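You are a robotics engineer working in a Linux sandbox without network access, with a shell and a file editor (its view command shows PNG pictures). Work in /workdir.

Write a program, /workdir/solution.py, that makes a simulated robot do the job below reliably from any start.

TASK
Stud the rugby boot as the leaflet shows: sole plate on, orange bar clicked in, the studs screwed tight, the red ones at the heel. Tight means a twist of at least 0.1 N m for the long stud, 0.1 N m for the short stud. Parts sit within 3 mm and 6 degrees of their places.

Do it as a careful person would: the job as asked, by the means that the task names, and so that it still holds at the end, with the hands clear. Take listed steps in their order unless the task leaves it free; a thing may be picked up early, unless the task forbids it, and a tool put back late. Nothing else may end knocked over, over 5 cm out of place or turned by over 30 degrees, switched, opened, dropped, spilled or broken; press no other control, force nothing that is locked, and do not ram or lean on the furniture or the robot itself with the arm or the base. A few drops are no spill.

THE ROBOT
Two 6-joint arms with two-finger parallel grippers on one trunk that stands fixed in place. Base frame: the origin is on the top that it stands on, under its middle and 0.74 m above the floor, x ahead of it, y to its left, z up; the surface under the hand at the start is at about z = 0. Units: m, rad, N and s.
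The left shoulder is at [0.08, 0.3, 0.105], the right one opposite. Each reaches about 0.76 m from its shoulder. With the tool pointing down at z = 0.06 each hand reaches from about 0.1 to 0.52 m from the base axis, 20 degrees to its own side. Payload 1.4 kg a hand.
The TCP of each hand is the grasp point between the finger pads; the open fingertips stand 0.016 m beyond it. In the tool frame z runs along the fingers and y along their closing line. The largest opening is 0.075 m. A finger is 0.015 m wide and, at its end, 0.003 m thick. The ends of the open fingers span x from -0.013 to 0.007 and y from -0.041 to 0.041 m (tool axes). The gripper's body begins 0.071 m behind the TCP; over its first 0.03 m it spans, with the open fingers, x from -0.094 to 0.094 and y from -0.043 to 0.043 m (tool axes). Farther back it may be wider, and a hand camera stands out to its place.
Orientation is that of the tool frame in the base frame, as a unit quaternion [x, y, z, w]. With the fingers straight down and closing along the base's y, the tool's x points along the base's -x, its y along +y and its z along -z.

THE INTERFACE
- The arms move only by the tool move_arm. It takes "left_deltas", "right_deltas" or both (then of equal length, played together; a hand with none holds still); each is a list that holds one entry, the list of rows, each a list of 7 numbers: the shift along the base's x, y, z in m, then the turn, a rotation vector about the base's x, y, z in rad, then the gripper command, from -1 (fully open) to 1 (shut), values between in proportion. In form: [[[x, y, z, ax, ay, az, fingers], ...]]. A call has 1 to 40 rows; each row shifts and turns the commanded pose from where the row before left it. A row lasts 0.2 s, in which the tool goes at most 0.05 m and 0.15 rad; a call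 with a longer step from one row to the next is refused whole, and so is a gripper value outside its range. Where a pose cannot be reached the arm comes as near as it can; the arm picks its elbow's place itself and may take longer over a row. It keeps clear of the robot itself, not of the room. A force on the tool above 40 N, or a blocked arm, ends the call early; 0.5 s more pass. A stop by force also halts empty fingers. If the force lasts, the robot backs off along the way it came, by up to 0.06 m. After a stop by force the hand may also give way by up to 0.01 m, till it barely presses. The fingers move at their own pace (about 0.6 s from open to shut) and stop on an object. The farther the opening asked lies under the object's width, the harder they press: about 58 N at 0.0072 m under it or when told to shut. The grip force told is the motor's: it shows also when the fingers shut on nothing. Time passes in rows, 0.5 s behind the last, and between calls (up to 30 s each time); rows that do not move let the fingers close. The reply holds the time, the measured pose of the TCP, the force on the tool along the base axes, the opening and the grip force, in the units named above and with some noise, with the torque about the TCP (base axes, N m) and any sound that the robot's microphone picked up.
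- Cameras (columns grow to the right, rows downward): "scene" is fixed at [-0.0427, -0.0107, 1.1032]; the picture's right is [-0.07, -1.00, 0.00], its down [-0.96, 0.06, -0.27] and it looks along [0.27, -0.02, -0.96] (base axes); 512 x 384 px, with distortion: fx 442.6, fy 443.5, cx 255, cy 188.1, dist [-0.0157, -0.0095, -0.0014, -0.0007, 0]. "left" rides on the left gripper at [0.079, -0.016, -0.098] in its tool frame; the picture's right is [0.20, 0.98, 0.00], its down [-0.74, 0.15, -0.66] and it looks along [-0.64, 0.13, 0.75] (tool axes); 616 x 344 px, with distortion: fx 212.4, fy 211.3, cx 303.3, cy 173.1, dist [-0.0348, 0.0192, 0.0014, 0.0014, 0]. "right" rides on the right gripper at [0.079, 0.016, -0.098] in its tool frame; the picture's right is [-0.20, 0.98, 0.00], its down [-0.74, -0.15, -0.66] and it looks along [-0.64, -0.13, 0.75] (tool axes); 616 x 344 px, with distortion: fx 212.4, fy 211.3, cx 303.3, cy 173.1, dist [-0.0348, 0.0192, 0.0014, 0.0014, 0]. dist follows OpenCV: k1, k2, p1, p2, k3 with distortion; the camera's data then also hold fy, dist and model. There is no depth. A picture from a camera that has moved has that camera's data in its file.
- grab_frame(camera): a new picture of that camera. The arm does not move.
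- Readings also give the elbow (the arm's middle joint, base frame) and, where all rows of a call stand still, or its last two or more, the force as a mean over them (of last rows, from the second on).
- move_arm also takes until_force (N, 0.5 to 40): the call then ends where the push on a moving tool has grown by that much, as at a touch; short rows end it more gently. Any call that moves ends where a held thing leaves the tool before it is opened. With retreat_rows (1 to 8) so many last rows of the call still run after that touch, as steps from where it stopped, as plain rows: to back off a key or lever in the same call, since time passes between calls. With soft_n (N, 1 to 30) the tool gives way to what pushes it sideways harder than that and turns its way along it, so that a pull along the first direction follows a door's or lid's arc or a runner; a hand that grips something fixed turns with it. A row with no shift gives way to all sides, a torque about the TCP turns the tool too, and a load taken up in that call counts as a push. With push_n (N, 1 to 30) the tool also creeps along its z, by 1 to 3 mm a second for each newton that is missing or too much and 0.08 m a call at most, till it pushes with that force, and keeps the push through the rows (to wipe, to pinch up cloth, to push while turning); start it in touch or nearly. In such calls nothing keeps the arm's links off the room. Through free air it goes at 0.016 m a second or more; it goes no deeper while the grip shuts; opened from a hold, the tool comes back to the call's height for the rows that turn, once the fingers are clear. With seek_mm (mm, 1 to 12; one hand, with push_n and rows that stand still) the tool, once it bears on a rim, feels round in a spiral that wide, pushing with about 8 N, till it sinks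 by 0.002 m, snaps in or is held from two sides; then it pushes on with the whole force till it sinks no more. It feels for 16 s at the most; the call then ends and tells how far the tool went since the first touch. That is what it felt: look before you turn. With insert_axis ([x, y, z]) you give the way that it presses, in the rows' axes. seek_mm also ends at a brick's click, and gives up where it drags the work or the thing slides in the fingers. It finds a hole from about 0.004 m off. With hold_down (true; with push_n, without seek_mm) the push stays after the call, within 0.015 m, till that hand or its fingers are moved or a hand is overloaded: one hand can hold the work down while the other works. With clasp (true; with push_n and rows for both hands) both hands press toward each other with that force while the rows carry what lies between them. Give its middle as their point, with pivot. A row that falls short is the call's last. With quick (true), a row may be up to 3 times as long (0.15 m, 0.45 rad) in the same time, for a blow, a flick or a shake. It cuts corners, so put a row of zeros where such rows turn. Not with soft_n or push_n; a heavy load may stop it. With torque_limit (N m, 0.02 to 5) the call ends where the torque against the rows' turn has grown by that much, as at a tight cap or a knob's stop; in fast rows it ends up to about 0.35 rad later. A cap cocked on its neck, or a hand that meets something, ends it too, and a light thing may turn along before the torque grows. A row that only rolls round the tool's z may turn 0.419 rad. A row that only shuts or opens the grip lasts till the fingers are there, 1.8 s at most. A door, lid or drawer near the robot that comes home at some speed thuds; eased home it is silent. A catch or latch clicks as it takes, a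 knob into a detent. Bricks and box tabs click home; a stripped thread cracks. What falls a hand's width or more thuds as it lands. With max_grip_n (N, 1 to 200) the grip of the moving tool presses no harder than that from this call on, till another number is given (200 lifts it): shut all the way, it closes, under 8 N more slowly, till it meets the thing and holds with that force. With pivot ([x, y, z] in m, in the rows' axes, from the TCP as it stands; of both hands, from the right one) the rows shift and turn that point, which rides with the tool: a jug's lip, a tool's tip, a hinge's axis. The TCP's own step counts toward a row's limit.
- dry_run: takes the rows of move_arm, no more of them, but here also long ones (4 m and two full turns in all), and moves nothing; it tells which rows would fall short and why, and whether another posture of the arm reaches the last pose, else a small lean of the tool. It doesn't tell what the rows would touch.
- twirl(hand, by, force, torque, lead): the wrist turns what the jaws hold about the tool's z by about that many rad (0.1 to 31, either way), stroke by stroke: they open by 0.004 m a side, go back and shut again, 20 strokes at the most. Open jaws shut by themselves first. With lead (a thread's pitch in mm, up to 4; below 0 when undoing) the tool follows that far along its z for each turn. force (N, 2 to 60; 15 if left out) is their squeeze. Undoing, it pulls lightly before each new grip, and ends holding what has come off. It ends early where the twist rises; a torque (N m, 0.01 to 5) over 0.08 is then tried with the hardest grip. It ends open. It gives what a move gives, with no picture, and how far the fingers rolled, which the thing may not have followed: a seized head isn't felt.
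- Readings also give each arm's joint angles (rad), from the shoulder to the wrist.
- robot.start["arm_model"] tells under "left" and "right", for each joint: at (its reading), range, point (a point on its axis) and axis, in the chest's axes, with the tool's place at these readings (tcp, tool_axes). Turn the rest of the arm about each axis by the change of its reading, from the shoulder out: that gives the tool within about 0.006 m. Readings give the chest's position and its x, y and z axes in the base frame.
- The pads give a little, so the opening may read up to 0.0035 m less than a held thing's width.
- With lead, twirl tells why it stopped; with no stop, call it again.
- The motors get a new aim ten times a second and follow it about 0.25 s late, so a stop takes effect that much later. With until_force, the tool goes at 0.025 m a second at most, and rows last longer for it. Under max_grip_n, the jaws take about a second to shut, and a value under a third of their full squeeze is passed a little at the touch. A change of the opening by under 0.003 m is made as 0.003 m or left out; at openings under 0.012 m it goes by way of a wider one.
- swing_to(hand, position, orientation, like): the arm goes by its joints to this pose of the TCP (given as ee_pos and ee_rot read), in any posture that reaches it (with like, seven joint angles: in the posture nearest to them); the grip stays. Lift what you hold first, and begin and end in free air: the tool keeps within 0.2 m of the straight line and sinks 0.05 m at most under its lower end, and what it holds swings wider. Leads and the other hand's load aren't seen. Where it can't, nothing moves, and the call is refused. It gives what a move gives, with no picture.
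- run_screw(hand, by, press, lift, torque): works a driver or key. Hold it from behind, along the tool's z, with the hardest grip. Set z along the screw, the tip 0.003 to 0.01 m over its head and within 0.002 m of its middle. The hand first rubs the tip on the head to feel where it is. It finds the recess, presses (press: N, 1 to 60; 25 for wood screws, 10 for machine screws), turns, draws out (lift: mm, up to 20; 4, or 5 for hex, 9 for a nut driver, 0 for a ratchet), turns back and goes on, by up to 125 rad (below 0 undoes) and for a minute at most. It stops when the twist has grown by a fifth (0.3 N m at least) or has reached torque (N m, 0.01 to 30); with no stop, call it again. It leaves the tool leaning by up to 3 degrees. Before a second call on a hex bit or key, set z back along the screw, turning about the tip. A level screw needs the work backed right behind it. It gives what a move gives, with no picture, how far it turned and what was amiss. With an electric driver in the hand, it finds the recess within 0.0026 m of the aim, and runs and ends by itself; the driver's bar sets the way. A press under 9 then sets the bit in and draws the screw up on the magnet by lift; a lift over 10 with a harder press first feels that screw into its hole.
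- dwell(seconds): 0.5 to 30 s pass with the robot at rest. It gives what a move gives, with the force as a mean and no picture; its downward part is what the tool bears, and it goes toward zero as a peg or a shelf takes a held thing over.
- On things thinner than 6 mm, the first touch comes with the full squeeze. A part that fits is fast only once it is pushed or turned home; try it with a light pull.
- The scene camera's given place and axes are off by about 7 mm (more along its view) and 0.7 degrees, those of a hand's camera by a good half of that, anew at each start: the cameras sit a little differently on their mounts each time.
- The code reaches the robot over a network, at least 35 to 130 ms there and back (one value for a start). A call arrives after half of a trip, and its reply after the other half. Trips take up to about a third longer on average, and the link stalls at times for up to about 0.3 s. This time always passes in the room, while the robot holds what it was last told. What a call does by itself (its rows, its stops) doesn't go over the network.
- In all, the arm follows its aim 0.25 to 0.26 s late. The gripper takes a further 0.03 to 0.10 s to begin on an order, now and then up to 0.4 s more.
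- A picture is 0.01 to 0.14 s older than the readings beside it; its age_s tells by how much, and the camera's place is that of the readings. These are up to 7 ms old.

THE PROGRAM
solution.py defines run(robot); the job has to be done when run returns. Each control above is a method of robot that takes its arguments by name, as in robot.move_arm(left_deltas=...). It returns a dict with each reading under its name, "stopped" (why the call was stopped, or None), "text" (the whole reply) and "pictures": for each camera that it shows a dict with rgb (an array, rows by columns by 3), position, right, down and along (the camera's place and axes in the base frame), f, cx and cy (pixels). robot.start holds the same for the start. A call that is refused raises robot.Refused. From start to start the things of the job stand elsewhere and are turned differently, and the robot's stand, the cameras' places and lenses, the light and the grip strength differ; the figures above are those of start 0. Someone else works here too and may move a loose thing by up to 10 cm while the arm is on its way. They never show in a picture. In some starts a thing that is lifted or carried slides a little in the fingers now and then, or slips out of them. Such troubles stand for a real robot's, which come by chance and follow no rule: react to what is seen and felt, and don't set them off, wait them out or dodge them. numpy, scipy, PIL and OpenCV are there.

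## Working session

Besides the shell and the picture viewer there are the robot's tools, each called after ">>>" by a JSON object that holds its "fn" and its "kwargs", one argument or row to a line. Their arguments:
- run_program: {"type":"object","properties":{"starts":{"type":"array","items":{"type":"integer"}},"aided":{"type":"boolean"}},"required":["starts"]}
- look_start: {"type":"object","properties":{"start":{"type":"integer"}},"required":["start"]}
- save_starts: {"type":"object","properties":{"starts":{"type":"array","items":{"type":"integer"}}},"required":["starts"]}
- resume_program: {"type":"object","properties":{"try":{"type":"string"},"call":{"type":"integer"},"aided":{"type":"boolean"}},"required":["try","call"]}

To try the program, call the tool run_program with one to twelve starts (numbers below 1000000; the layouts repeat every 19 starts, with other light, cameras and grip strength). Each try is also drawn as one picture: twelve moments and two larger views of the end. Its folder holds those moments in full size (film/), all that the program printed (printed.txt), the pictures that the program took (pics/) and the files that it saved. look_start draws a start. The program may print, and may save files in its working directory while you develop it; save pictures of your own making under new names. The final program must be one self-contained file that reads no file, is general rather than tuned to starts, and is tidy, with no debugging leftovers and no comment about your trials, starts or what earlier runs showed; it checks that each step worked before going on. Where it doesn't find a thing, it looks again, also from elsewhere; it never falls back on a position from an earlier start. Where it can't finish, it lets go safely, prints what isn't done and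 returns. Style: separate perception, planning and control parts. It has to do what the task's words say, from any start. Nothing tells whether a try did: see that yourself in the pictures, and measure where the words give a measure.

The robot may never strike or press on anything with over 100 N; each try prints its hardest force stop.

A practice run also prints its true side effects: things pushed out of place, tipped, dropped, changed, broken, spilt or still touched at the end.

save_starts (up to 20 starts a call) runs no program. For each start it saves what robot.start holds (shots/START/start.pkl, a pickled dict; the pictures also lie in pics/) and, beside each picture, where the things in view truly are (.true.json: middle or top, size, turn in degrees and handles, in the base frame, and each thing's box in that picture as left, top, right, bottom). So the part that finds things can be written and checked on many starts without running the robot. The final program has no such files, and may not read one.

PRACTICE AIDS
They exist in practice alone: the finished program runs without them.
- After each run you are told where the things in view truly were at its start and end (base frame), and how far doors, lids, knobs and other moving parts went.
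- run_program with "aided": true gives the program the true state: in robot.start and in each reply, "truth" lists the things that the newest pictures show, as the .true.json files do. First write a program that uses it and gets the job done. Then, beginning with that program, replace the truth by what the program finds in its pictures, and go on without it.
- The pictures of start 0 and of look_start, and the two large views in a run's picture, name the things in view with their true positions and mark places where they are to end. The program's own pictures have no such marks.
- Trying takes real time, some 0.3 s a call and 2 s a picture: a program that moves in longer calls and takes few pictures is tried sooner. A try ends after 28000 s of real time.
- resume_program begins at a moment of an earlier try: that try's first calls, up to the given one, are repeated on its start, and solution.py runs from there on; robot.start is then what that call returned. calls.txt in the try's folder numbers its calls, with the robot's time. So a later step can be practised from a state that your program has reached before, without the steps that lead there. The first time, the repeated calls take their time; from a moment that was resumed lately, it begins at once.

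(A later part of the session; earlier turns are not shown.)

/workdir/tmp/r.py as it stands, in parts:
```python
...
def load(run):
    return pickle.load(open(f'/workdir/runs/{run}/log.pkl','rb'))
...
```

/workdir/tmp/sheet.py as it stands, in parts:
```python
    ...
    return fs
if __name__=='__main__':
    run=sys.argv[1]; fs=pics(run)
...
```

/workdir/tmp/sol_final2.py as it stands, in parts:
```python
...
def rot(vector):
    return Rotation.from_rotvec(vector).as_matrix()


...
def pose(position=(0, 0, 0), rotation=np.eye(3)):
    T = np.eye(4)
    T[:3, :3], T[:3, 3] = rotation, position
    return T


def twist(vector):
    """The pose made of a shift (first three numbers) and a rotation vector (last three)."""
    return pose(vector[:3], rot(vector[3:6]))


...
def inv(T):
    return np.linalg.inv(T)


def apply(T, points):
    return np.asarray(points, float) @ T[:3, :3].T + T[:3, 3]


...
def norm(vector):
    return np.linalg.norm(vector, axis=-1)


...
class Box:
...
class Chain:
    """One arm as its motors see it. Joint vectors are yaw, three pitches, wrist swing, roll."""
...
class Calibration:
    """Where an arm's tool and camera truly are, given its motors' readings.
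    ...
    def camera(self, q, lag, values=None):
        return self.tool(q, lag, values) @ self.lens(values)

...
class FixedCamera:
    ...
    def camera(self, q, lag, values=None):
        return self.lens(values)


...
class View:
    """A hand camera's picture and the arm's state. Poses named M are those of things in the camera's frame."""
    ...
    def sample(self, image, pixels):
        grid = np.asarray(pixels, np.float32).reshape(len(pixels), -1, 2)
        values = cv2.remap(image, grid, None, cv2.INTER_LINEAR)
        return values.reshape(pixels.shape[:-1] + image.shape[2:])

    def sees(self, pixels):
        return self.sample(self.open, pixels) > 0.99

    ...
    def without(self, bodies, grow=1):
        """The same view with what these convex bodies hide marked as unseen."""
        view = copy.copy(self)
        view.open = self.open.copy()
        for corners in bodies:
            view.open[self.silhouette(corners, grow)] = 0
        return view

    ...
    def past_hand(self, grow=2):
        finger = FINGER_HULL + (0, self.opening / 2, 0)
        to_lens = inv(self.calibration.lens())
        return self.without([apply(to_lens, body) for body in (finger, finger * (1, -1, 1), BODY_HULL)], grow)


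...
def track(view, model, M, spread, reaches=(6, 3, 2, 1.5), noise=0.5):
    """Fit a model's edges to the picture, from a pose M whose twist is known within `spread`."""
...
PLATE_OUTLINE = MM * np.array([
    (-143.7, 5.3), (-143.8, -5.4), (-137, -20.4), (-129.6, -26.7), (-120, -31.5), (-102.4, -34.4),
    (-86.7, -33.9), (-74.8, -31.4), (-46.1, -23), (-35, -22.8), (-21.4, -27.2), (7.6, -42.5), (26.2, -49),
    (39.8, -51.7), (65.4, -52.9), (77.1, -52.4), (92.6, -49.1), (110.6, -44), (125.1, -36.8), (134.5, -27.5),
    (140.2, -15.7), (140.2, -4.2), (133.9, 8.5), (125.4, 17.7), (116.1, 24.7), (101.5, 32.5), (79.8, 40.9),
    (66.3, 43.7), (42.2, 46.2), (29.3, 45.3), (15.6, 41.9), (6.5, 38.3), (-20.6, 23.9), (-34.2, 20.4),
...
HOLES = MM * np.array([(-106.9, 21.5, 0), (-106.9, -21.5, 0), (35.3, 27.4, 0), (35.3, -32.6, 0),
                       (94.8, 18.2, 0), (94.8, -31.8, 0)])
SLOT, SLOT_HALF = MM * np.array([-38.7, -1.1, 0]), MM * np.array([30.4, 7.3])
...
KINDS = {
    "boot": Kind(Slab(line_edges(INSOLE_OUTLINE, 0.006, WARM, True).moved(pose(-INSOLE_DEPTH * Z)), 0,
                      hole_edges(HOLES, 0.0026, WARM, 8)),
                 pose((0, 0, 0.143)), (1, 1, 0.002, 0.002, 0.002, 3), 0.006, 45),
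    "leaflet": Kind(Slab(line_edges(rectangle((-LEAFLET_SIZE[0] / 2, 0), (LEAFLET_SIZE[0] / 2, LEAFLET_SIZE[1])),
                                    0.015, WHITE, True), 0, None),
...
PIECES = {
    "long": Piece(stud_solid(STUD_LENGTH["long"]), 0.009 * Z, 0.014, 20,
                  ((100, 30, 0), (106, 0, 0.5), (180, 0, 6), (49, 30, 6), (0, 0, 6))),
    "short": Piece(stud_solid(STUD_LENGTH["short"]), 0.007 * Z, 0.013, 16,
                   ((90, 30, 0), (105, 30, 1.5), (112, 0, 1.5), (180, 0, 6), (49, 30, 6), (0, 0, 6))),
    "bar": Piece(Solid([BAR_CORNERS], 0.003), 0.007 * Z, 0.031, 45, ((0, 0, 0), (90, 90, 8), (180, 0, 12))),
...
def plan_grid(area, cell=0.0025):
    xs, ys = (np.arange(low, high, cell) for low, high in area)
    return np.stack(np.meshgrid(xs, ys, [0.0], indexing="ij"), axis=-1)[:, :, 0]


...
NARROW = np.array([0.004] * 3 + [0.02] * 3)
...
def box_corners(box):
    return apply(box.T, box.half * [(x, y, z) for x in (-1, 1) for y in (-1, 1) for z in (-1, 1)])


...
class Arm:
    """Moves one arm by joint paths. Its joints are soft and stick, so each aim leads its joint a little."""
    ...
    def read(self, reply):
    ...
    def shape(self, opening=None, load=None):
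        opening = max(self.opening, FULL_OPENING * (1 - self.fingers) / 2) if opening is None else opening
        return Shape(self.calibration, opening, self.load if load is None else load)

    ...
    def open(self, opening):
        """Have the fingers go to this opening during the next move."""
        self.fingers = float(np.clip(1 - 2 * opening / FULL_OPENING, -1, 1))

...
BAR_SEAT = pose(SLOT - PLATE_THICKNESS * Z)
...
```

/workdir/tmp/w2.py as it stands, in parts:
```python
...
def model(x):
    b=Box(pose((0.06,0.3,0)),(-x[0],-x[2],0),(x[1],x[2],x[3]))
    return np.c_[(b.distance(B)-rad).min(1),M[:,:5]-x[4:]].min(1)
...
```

View /workdir/tmp/a.png

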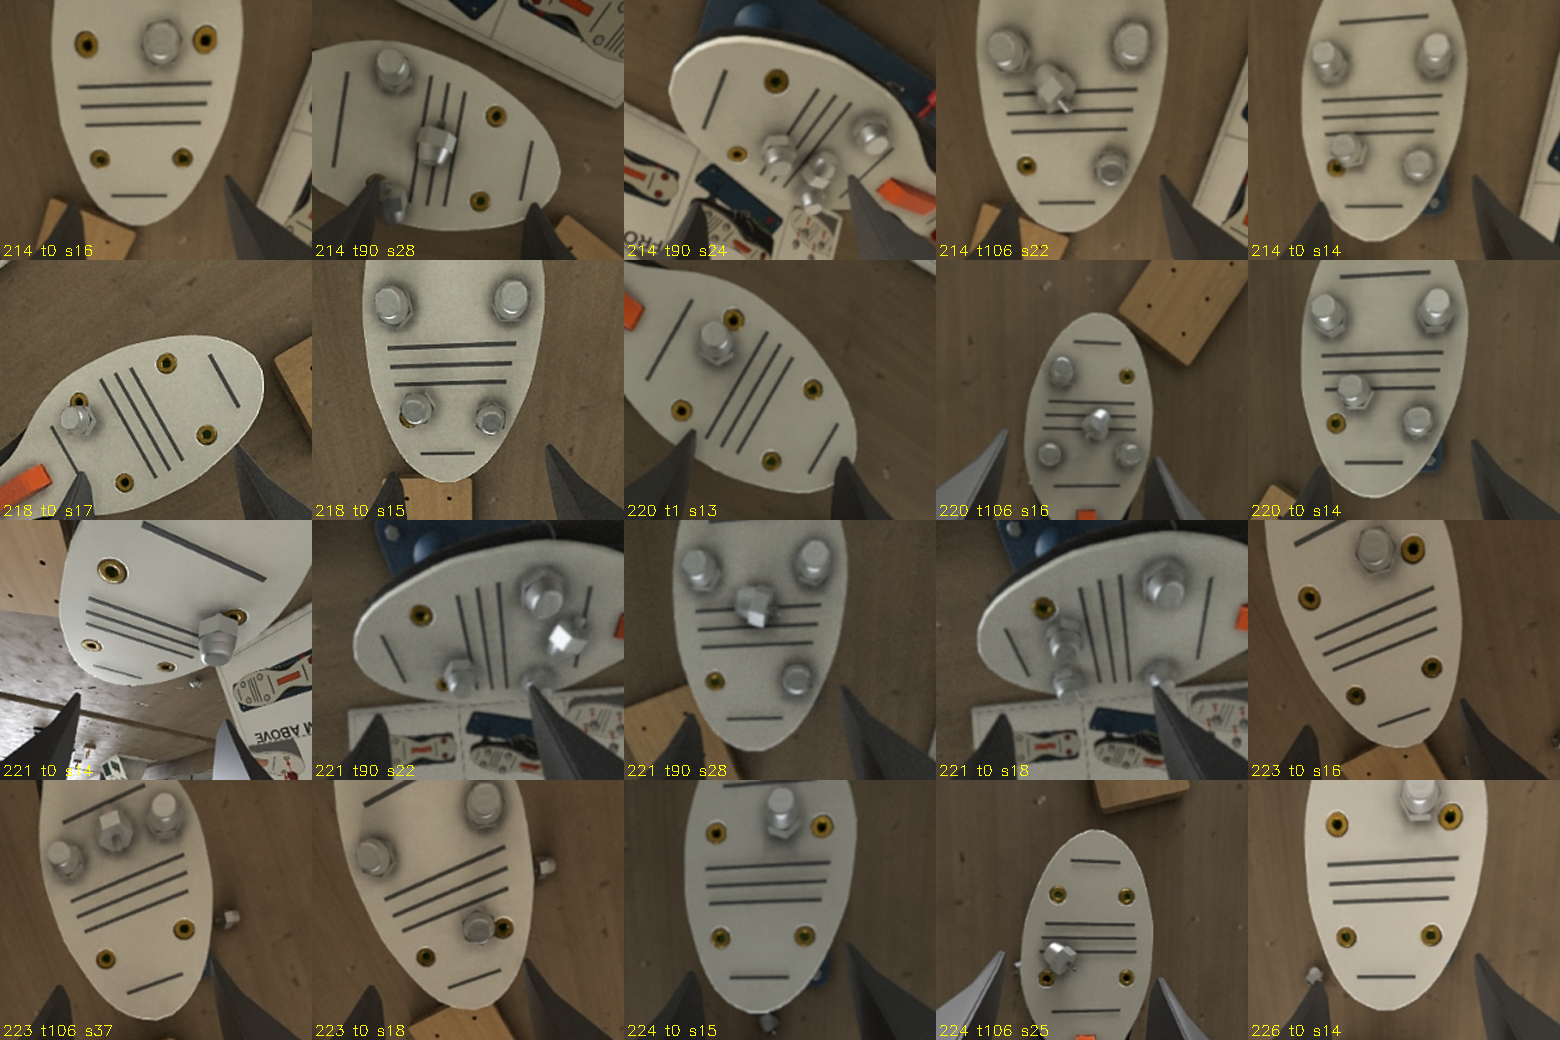

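```bash
cd /workdir && grep -n "^class \|^def \|    def " dev/p3_vision.py && sed -n '/^class View/,/^class Edges/p' dev/p3_vision.py | head -120 && sed -n '/^def scan/,/^def [a-r]/p' dev/p3_vision.py | head -50
```

```text
13:class View:
16:    def __init__(self, picture, calibration=None, q=None, lag=None, opening=None):
24:    def bare(self):
30:    def project(self, points):
41:    def camera(self):
44:    def pixels(self, points):
48:    def rays(self, pixels):
53:    def sample(self, image, pixels):
58:    def sees(self, pixels):
61:    def silhouette(self, corners, grow=0):
71:    def without(self, bodies, grow=1):
79:    def hide_balls(self, centres, radii):
87:    def past_hand(self, grow=2):
93:class Edges:
96:    def __init__(self, points, along, colour):
99:    def __add__(self, other):
102:    def __getitem__(self, which):
105:    def parts(self):
108:    def moved(self, T):
111:    def seen_from(self, eye):
115:def line_edges(corners, spacing, colour=(0, 0, 0), closed=False):
127:def hole_edges(centres, radius, colour, count=10):
134:class Slab:
137:    def __init__(self, outline, thickness, marks):
140:    def seen_from(self, eye):
147:class Solid:
150:    def __init__(self, pieces, spacing):
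164:    def seen_from(self, eye):
177:class Placed:
180:    def __init__(self, model, T):
183:    def seen_from(self, eye):
187:def edge_pixels(view, edges, M):
195:def match_edges(view, edges, M, reach, faint=2.0):
214:class Fit:
222:    def share(self):
226:def track(view, model, M, spread, reaches=(6, 3, 2, 1.5), noise=0.5):
247:def grain(view):
256:def scan(views, model, poses, shifts):
267:def search(views, kind, count):
class View:
    """A hand camera's picture and the arm's state. Poses named M are those of things in the camera's frame."""

    def __init__(self, picture, calibration=None, q=None, lag=None, opening=None):
        self.calibration, self.q, self.lag, self.opening = calibration, q, lag, opening
        self.rgb = cv2.GaussianBlur(np.asarray(picture["rgb"], np.float32), (0, 0), 0.6)
        self.focal = np.array([picture["f"], picture.get("fy", picture["f"])])
        self.centre = np.array([picture["cx"], picture["cy"]])
        self.dist = np.array(picture.get("dist", [0] * 5), float)
        self.open = self.bare().open

    def bare(self):
        """The same view with nothing marked as unseen."""
        view = copy.copy(self)
        view.open = np.pad(np.ones_like(self.rgb[2:-2, 2:-2, 0]), 2)
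        return view

    def project(self, points):
        depth = np.maximum(points[..., 2], 1e-3)
        x, y = np.clip(points[..., 0] / depth, -3, 3), np.clip(points[..., 1] / depth, -3, 3)
        k1, k2, p1, p2, k3 = self.dist
        r2 = np.minimum(x * x + y * y, 3.5)
        gain = 1 + r2 * (k1 + r2 * (k2 + r2 * k3))
        bent = np.stack([x * gain + 2 * p1 * x * y + p2 * (r2 + 2 * x * x),
                         y * gain + 2 * p2 * x * y + p1 * (r2 + 2 * y * y)], axis=-1)
        return np.where(points[..., 2:] > 0.005, bent * self.focal + self.centre, -999.0)

    @property
    def camera(self):
        return self.calibration.camera(self.q, self.lag)

    def pixels(self, points):
        """Where points of the base frame lie in the picture."""
        return self.project(apply(inv(self.camera), points))

    def rays(self, pixels):
        K = np.array([[self.focal[0], 0, self.centre[0]], [0, self.focal[1], self.centre[1]], [0, 0, 1]])
        flat = cv2.undistortPoints(np.reshape(pixels, (-1, 1, 2)).astype(float), K, self.dist)[:, 0]
        return np.c_[flat, np.ones(len(flat))]

    def sample(self, image, pixels):
        grid = np.asarray(pixels, np.float32).reshape(len(pixels), -1, 2)
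        values = cv2.remap(image, grid, None, cv2.INTER_LINEAR)
        return values.reshape(pixels.shape[:-1] + image.shape[2:])

    def sees(self, pixels):
        return self.sample(self.open, pixels) > 0.99

    def silhouette(self, corners, grow=0):
        """The picture's pixels that a convex body with these corners (camera frame) covers."""
        mask = np.zeros(self.open.shape, np.uint8)
        corners = corners[corners[:, 2] > 0.01]
        if len(corners) >= 3:
            share = np.linspace(0, 1, 5)[:, None, None, None]
            points = (share * corners[:, None] + (1 - share) * corners).reshape(-1, 3)
            cv2.fillConvexPoly(mask, cv2.convexHull(np.round(self.project(points)).astype(np.int32)), 1)
        return cv2.dilate(mask, np.ones((2 * grow + 1,) * 2, np.uint8)) > 0

    def without(self, bodies, grow=1):
        """The same view with what these convex bodies hide marked as unseen."""
        view = copy.copy(self)
        view.open = self.open.copy()
        for corners in bodies:
            view.open[self.silhouette(corners, grow)] = 0
        return view

    def hide_balls(self, centres, radii):
        rows, columns = self.open.shape
        coarse = np.stack(np.meshgrid(np.arange(1.5, columns, 4), np.arange(1.5, rows, 4)), axis=-1)
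        rays, centres = self.rays(coarse), apply(inv(self.camera), centres)
        along = rays @ centres.T / norm(rays)[:, None]
        free = ((along < 0) | (norm(centres) ** 2 - along ** 2 > np.square(radii))).all(1).reshape(coarse.shape[:2])
        self.open *= cv2.resize(free.astype(np.float32), (columns, rows), interpolation=cv2.INTER_NEAREST)

    def past_hand(self, grow=2):
        finger = FINGER_HULL + (0, self.opening / 2, 0)
        to_lens = inv(self.calibration.lens())
        return self.without([apply(to_lens, body) for body in (finger, finger * (1, -1, 1), BODY_HULL)], grow)


class Edges:
def scan(views, model, poses, shifts):
    """How many mm of a model's edges show in all of a camera's pictures, for each pose M and each shift in pixels."""
    view, grains, scores = views[0], [grain(view) for view in views], []
    for M in poses:
        pixels, across, length = edge_pixels(view, model.seen_from(inv(M)[:3, 3]), M)
        wanted = np.c_[across[:, 0] ** 2 - across[:, 1] ** 2, 2 * across.prod(1), np.ones(len(across))]
        shown = [np.einsum("spk,pk->sp", view.sample(image, shifts[:, None] + pixels), wanted) for image in grains]
        scores.append(np.min(shown, axis=0) @ length * M[2, 3] / view.focal[0] / MM)
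    return np.array(scores)


def search(views, kind, count):
    """The likeliest poses of a thing that stands on the table, from the contrast across its outline."""
    edges, cell = kind.model.outline, kind.cell
    edges = edges[np.linspace(0, len(edges.points) - 1, 44).astype(int)]
    left = 0.9 * cell * np.cross(Z, edges.along) / norm(edges.along)[:, None]
    pairs = apply(kind.rest, np.stack([edges.points + left, edges.points - left], axis=1))
    heights, level = np.unique(pairs[..., 2].round(2 if np.ptp(pairs[..., 2]) > 0.01 else 3), return_inverse=True)
    rim = int(norm(pairs[..., :2]).max() / cell) + 2
    xs, ys = (np.arange(low - rim * cell, high + rim * cell, cell) for low, high in WORK_AREA)
    yaws = np.arange(0, 2 * np.pi, np.radians(5))
    score = np.zeros((len(yaws), len(xs) - 2 * rim, len(ys) - 2 * rim), np.float32)
    for view in views:
        shade = np.log(np.maximum(view.rgb @ edges.colour[0].astype(np.float32), 0) + 10) / 0.3
        shade[view.open == 0] = np.nan
        maps = []
        for height in heights:
            pixels = view.pixels(np.stack(np.meshgrid(xs, ys, [height], indexing="ij"), axis=-1)[:, :, 0])
            maps.append(np.where(view.sees(pixels), view.sample(shade, pixels), np.float32(np.nan)))
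        for sheet, yaw in zip(score, yaws):
            corners = rim + np.round((pairs @ rot(yaw * Z).T)[..., :2] / cell).astype(int)
            for levels, pair in zip(level.reshape(-1, 2), corners):
                bright, dark = (maps[k][i:i + len(sheet), j:j + sheet.shape[1]] for k, (i, j) in zip(levels, pair))
                sheet += cv2.patchNaNs(np.clip(bright - dark, -1, 1), 0)
    found = []
    for _ in range(count):
        k, i, j = np.unravel_index(score.argmax(), score.shape)
        found.append(flat_pose(xs[i + rim], ys[j + rim], yaws[k]) @ kind.rest)
        score[abs(wrap(yaws - yaws[k])) < 0.5, max(i - 5, 0):i + 6, max(j - 5, 0):j + 6] = -np.inf
    return found
```

```bash
cd /workdir && ./mk && cp solution.py tmp/sol_dbg.py && cp tmp/sol_final2.py solution.py && cat > tmp/sm.py <<'E'
import pickle,cv2,numpy as np,sys
sys.path.insert(0,'/workdir/tmp')
from sol_dbg import *
D=pickle.load(open('/workdir/tmp/sv.pkl','rb'))
def mkview(d):
    e=d['view']; ch=Chain(d['start']['arm_model'][e['hand']],np.array(d['start']['chest position']))
    cal=Calibration(ch,twist(np.array(Arm.MOUNTS[e['hand']]))); cal.values=e['values']
    p=dict(e['pic']); p['rgb']=cv2.imdecode(p['rgb'],1)
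    v=View(p,cal,e['q'],e['lag'],e['opening']).past_hand()
    T=d['things']['plate']; M=inv(v.camera)@T
    fit=track(v,KINDS['plate'].model,M,NARROW)
    return v,(v.camera@fit.M if fit.share>0.6 else T)
def truth(d):
    P=[t for t in D0[d['run']]][0]; R=rot(np.radians(P['yaw'])*Z); c=np.array(P['centre'])
    out=[]
    for t in d['truth']:
        if t['name'].endswith('stud') and t['centre'][2]>0.14:
            p=R.T@(np.array(t['centre'])-c)+(-0.0018,-0.0033,-0.0025)
            fitted=norm(HOLES[:,:2]-p[:2]).min()<0.003 and t['tilt']<3 and t['centre'][2]<0.1505
            out.append((t['name'][:-5],p,fitted,t['tilt']))
    return out
D0={}
for d in D:
    for t in d['truth']:
        if t['name']=='sole plate': D0[d['run']]=[t]
def smudge(view,T,studs,dbg=None,close=3,cap=0.25,sig=4.5,rs=0.014,eps=0.15,lift=0.5):
    cell=0.0015
    points=plan_grid(((-0.15,0.15),(-0.06,0.055)),cell)
    pixels=view.pixels(apply(T,points))
    inside=cv2.fillPoly(np.zeros(points.shape[:2],np.uint8),[np.round((PLATE_OUTLINE-points[0,0,:2])/cell)[:,::-1].astype(np.int32)],1)
    seen=view.sees(pixels)&(cv2.erode(inside,np.ones((5,5)))>0)&(norm(points[:,:,None]-HOLES).min(-1)>0.0075)
    seen&=(abs(points-SLOT)[...,:2]>SLOT_HALF+0.003).any(-1)
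    for p in studs: seen&=norm((points-p)[...,:2])>rs
    if seen.sum()<300: return None,0
    shade=cv2.morphologyEx(np.log(view.sample(view.rgb,pixels)[...,1]+6),cv2.MORPH_CLOSE,np.ones((close,close)))
    basis=np.dstack([np.ones(seen.shape),points[...,0],points[...,1],points[...,0]**2])
    plain=seen
    for _ in range(3):
        level=basis@np.linalg.lstsq(basis[plain],shade[plain],rcond=None)[0]
        plain=seen&(level-shade<0.04)
    dark=np.clip(abs(level-shade)-0.02,0,cap)*seen
    score=cv2.GaussianBlur(dark,(0,0),sig)/(cv2.GaussianBlur(seen*1.0,(0,0),sig)+eps)
    i=np.unravel_index(score.argmax(),score.shape)
    if dbg is not None: dbg.append(np.hstack([dark/cap*200+55*seen,score*1500]).clip(0,255).astype(np.uint8))
    eye=apply(inv(T),view.camera[:3,3]); p=points[i]
    return p+(eye-p)*lift*0.01/eye[2],score[i]
if __name__=='__main__':
    out=[]
    for d in D:
        v,T=mkview(d); tr=truth(d)
        bodies=[apply(inv(v.camera),box_corners(Box(T@pose((*p[:2],0)),PIECES[k].model.corners.min(0).clip((-1,-1,0)),PIECES[k].model.corners.max(0)))) for k,p,f,_ in tr if f]
        bodies.append(apply(inv(v.camera),box_corners(Box(T@BAR_SEAT,PIECES['bar'].model.corners.min(0),PIECES['bar'].model.corners.max(0)))))
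        v=v.without(bodies)
        loose=[(k,p,t) for k,p,f,t in tr if not f]
        vis=[(k,p,t) for k,p,t in loose if v.sees(v.pixels(apply(T,p[None]+np.array([[0,0,0],[.006,0,0],[-.006,0,0],[0,.006,0],[0,-.006,0]])))).sum()>=3]
        v.rgb=v.rgb.astype(np.float16); v.open=v.open.astype(np.uint8)
        if len(out)<330 : out.append((d['run'],d['clock'],v,T,[p for k,p,f,_ in tr if f],loose,vis))
        elif np.random.rand()<0.3: out.append((d['run'],d['clock'],v,T,[p for k,p,f,_ in tr if f],loose,vis))
    pickle.dump(out,open('/workdir/tmp/sm.pkl','wb'))
E
python tmp/sm.py && cat > tmp/sm2.py <<'E'
import sys; sys.path.insert(0,'/workdir/tmp')
import pickle,numpy as np,cv2
src=open('/workdir/tmp/sm.py').read().replace("D=pickle.load(open('/workdir/tmp/sv.pkl','rb'))","D=[]").split("if __name__")[0]; exec(src)
S=pickle.load(open('/workdir/tmp/sm.pkl','rb'))
def ev(show=False,**k):
    hit=[];false=[];miss=[];ims=[]
    for run,clock,v0,T,studs,loose,vis in S:
        v=copy.copy(v0); v.rgb=v0.rgb.astype(np.float32); v.open=v0.open.astype(np.float32); dbg=[]
        p,s=smudge(v,T,studs,dbg,**k)
        if p is None: continue
        near=[(norm((q-p)[:2]),(p-q)[:2],kk,t) for kk,q,t in loose if norm((q-p)[:2])<0.018]
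        if near and vis: hit.append((s,near[0][0],*near[0][1],near[0][2]=='short'))
        elif not near:
            (miss if vis else false).append(s)
            if s>0.05 or vis: ims.append(dbg[0])
    h=np.array(hit); g=h[h[:,4]>0]
    print(k,'hits',len(g),'score',np.percentile(g[:,0],[0,5,25,50]).round(3),'err',(1e3*np.percentile(g[:,1],[50,90,100])).round(1),'bias',(1e3*g[:,2:4].mean(0)).round(1),'| false',len(false),np.percentile(false,[50,95,99,100]).round(3),'| miss',np.round(miss,3))
    if show and ims: ims=ims[:20]; ims+=[0*ims[0]]*(-len(ims)%10); cv2.imwrite('/workdir/tmp/a.png',np.vstack([np.hstack(ims[i:i+10]) for i in range(0,len(ims),10)]))
if __name__=='__main__':
    ev(True); ev(close=4); ev(lift=0); ev(lift=1); ev(sig=6); ev(rs=0.016); ev(cap=0.15); ev(eps=0.05)
E
python tmp/sm2.py
```

```text
{} hits 196 score [0.112 0.133 0.168 0.186] err [ 5.1 10.  16.8] bias [-1.6  0.5] | false 136 [0.123 0.164 0.176 0.177] | miss [0.204 0.197 0.198 0.198 0.209 0.2   0.119 0.165 0.139 0.193 0.186 0.132 0.123 0.2  ]
{'close': 4} hits 198 score [0.097 0.119 0.16  0.182] err [ 4.5 10.5 17.3] bias [-0.2  1.5] | false 136 [0.124 0.163 0.17  0.175] | miss [0.202 0.196 0.197 0.199 0.167 0.208 0.161 0.203 0.156 0.152 0.176 0.111 0.201]
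{'lift': 0} hits 191 score [0.112 0.132 0.168 0.186] err [ 5.  10.4 16. ] bias [-0.8  1.2] | false 136 [0.123 0.164 0.176 0.177] | miss [0.204 0.197 0.204 0.197 0.175 0.198 0.188 0.198 0.205 0.197 0.2   0.119 0.165 0.139 0.186 0.132 0.123 0.2  ]
{'lift': 1} hits 198 score [0.112 0.133 0.168 0.186] err [ 6.1 11.6 16.5] bias [-3.1  0.1] | false 136 [0.123 0.164 0.176 0.177] | miss [0.204 0.197 0.209 0.2   0.176 0.119 0.165 0.139 0.193 0.186 0.132 0.123]
{'sig': 6} hits 193 score [0.095 0.11  0.142 0.161] err [ 4.8  8.9 16.2] bias [-1.6  0.4] | false 137 [0.107 0.142 0.161 0.166] | miss [0.188 0.179 0.177 0.168 0.178 0.191 0.193 0.129 0.182 0.162 0.142 0.114 0.176 0.17  0.115 0.106 0.18 ]
{'rs': 0.016} hits 196 score [0.113 0.134 0.169 0.186] err [ 5.1 10.  17.8] bias [-1.6  0.5] | false 135 [0.123 0.163 0.176 0.177] | miss [0.204 0.197 0.198 0.198 0.209 0.201 0.118 0.167 0.138 0.193 0.186 0.132 0.123 0.2  ]
{'cap': 0.15} hits 191 score [0.094 0.101 0.116 0.122] err [ 4.4 10.7 17.6] bias [-1.8  0.7] | false 138 [0.095 0.12  0.123 0.129] | miss [0.128 0.129 0.126 0.126 0.121 0.123 0.121 0.112 0.127 0.125 0.125 0.106 0.115 0.121 0.117 0.11  0.103 0.123 0.124 0.127]
{'eps': 0.05} hits 193 score [0.123 0.151 0.186 0.205] err [ 5.  10.9 16.7] bias [-1.4  0.2] | false 136 [0.151 0.185 0.2   0.206] | miss [0.226 0.219 0.152 0.187 0.217 0.217 0.229 0.229 0.176 0.222 0.15  0.188 0.171 0.219 0.217 0.151 0.139 0.219]
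```

```bash
cd /workdir; ls; ls tmp | head -100; wc -l dev/p*.py solution.py; cat dev/parts.txt 2>/dev/null || cat parts.txt
```

```text
dev
final.py
mk
mkx
parts.txt
pics
runs
shots
solution.py
start0
tmp
a.png
an1.py
an2.py
an3.py
b.png
bench.pkl
bh.py
bh2.py
bt.py
c.png
c.py
cam.py
close.pkl
close2.pkl
common.py
crop.py
dev_046
dev_051
dev_059
dr.py
dry.pkl
ds_026_start0.pkl
ds_026_start7.pkl
ds_027_start1.pkl
ds_027_start10.pkl
ds_027_start11.pkl
ds_027_start12.pkl
ds_027_start13.pkl
ds_027_start2.pkl
ds_027_start3.pkl
ds_027_start4.pkl
ds_027_start5.pkl
ds_027_start6.pkl
ds_027_start8.pkl
ds_027_start9.pkl
e.py
e1.py
e2.py
e3.py
e4.py
e5.py
ed.py
ep.pkl
ep.py
ep2.py
ep3.py
ep4.py
ep5.py
ep6.py
ep61.pkl
fit0.py
fr.py
g1.py
g2.py
g3.py
g4.py
g5.py
g6.py
g7.py
guard.pkl
ih.py
inhand.pkl
k.py
k_boot.png
k_holder.png
k_leaflet.png
k_plate.png
kin.py
kinfit.py
l1.py
l2.py
l3.py
l4.py
layouts.py
learn.py
learn2.py
learn3.py
lint.py
mean_boot-0.004.npy
mean_boot0.npy
mean_plate0.npy
mont.py
n.py
o0.txt
o1.txt
o2.txt
outl.txt
pg.py
pk.py
pl.py
pr.py
pts.pkl
r.py
rd.py
rf.py
rp.py
s1.py
s2.py
s3.py
s4.py
   123 dev/p0_geom.py
    89 dev/p1_plan.py
   243 dev/p2_calib.py
   295 dev/p3_vision.py
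    88 dev/p4_parts.py
   144 dev/p4b_spots.py
    77 dev/p5_map.py
   268 dev/p6_arm.py
   290 dev/p7_scene.py
   500 dev/p8_job.py
   341 dev/p9_grips.py
  2415 solution.py
  4873 total
dev/p0_geom.py dev/p2_calib.py dev/p3_vision.py dev/p4_parts.py dev/p4b_spots.py dev/p5_map.py dev/p7_scene.py dev/p1_plan.py dev/p9_grips.py dev/p6_arm.py dev/p8_job.py
```

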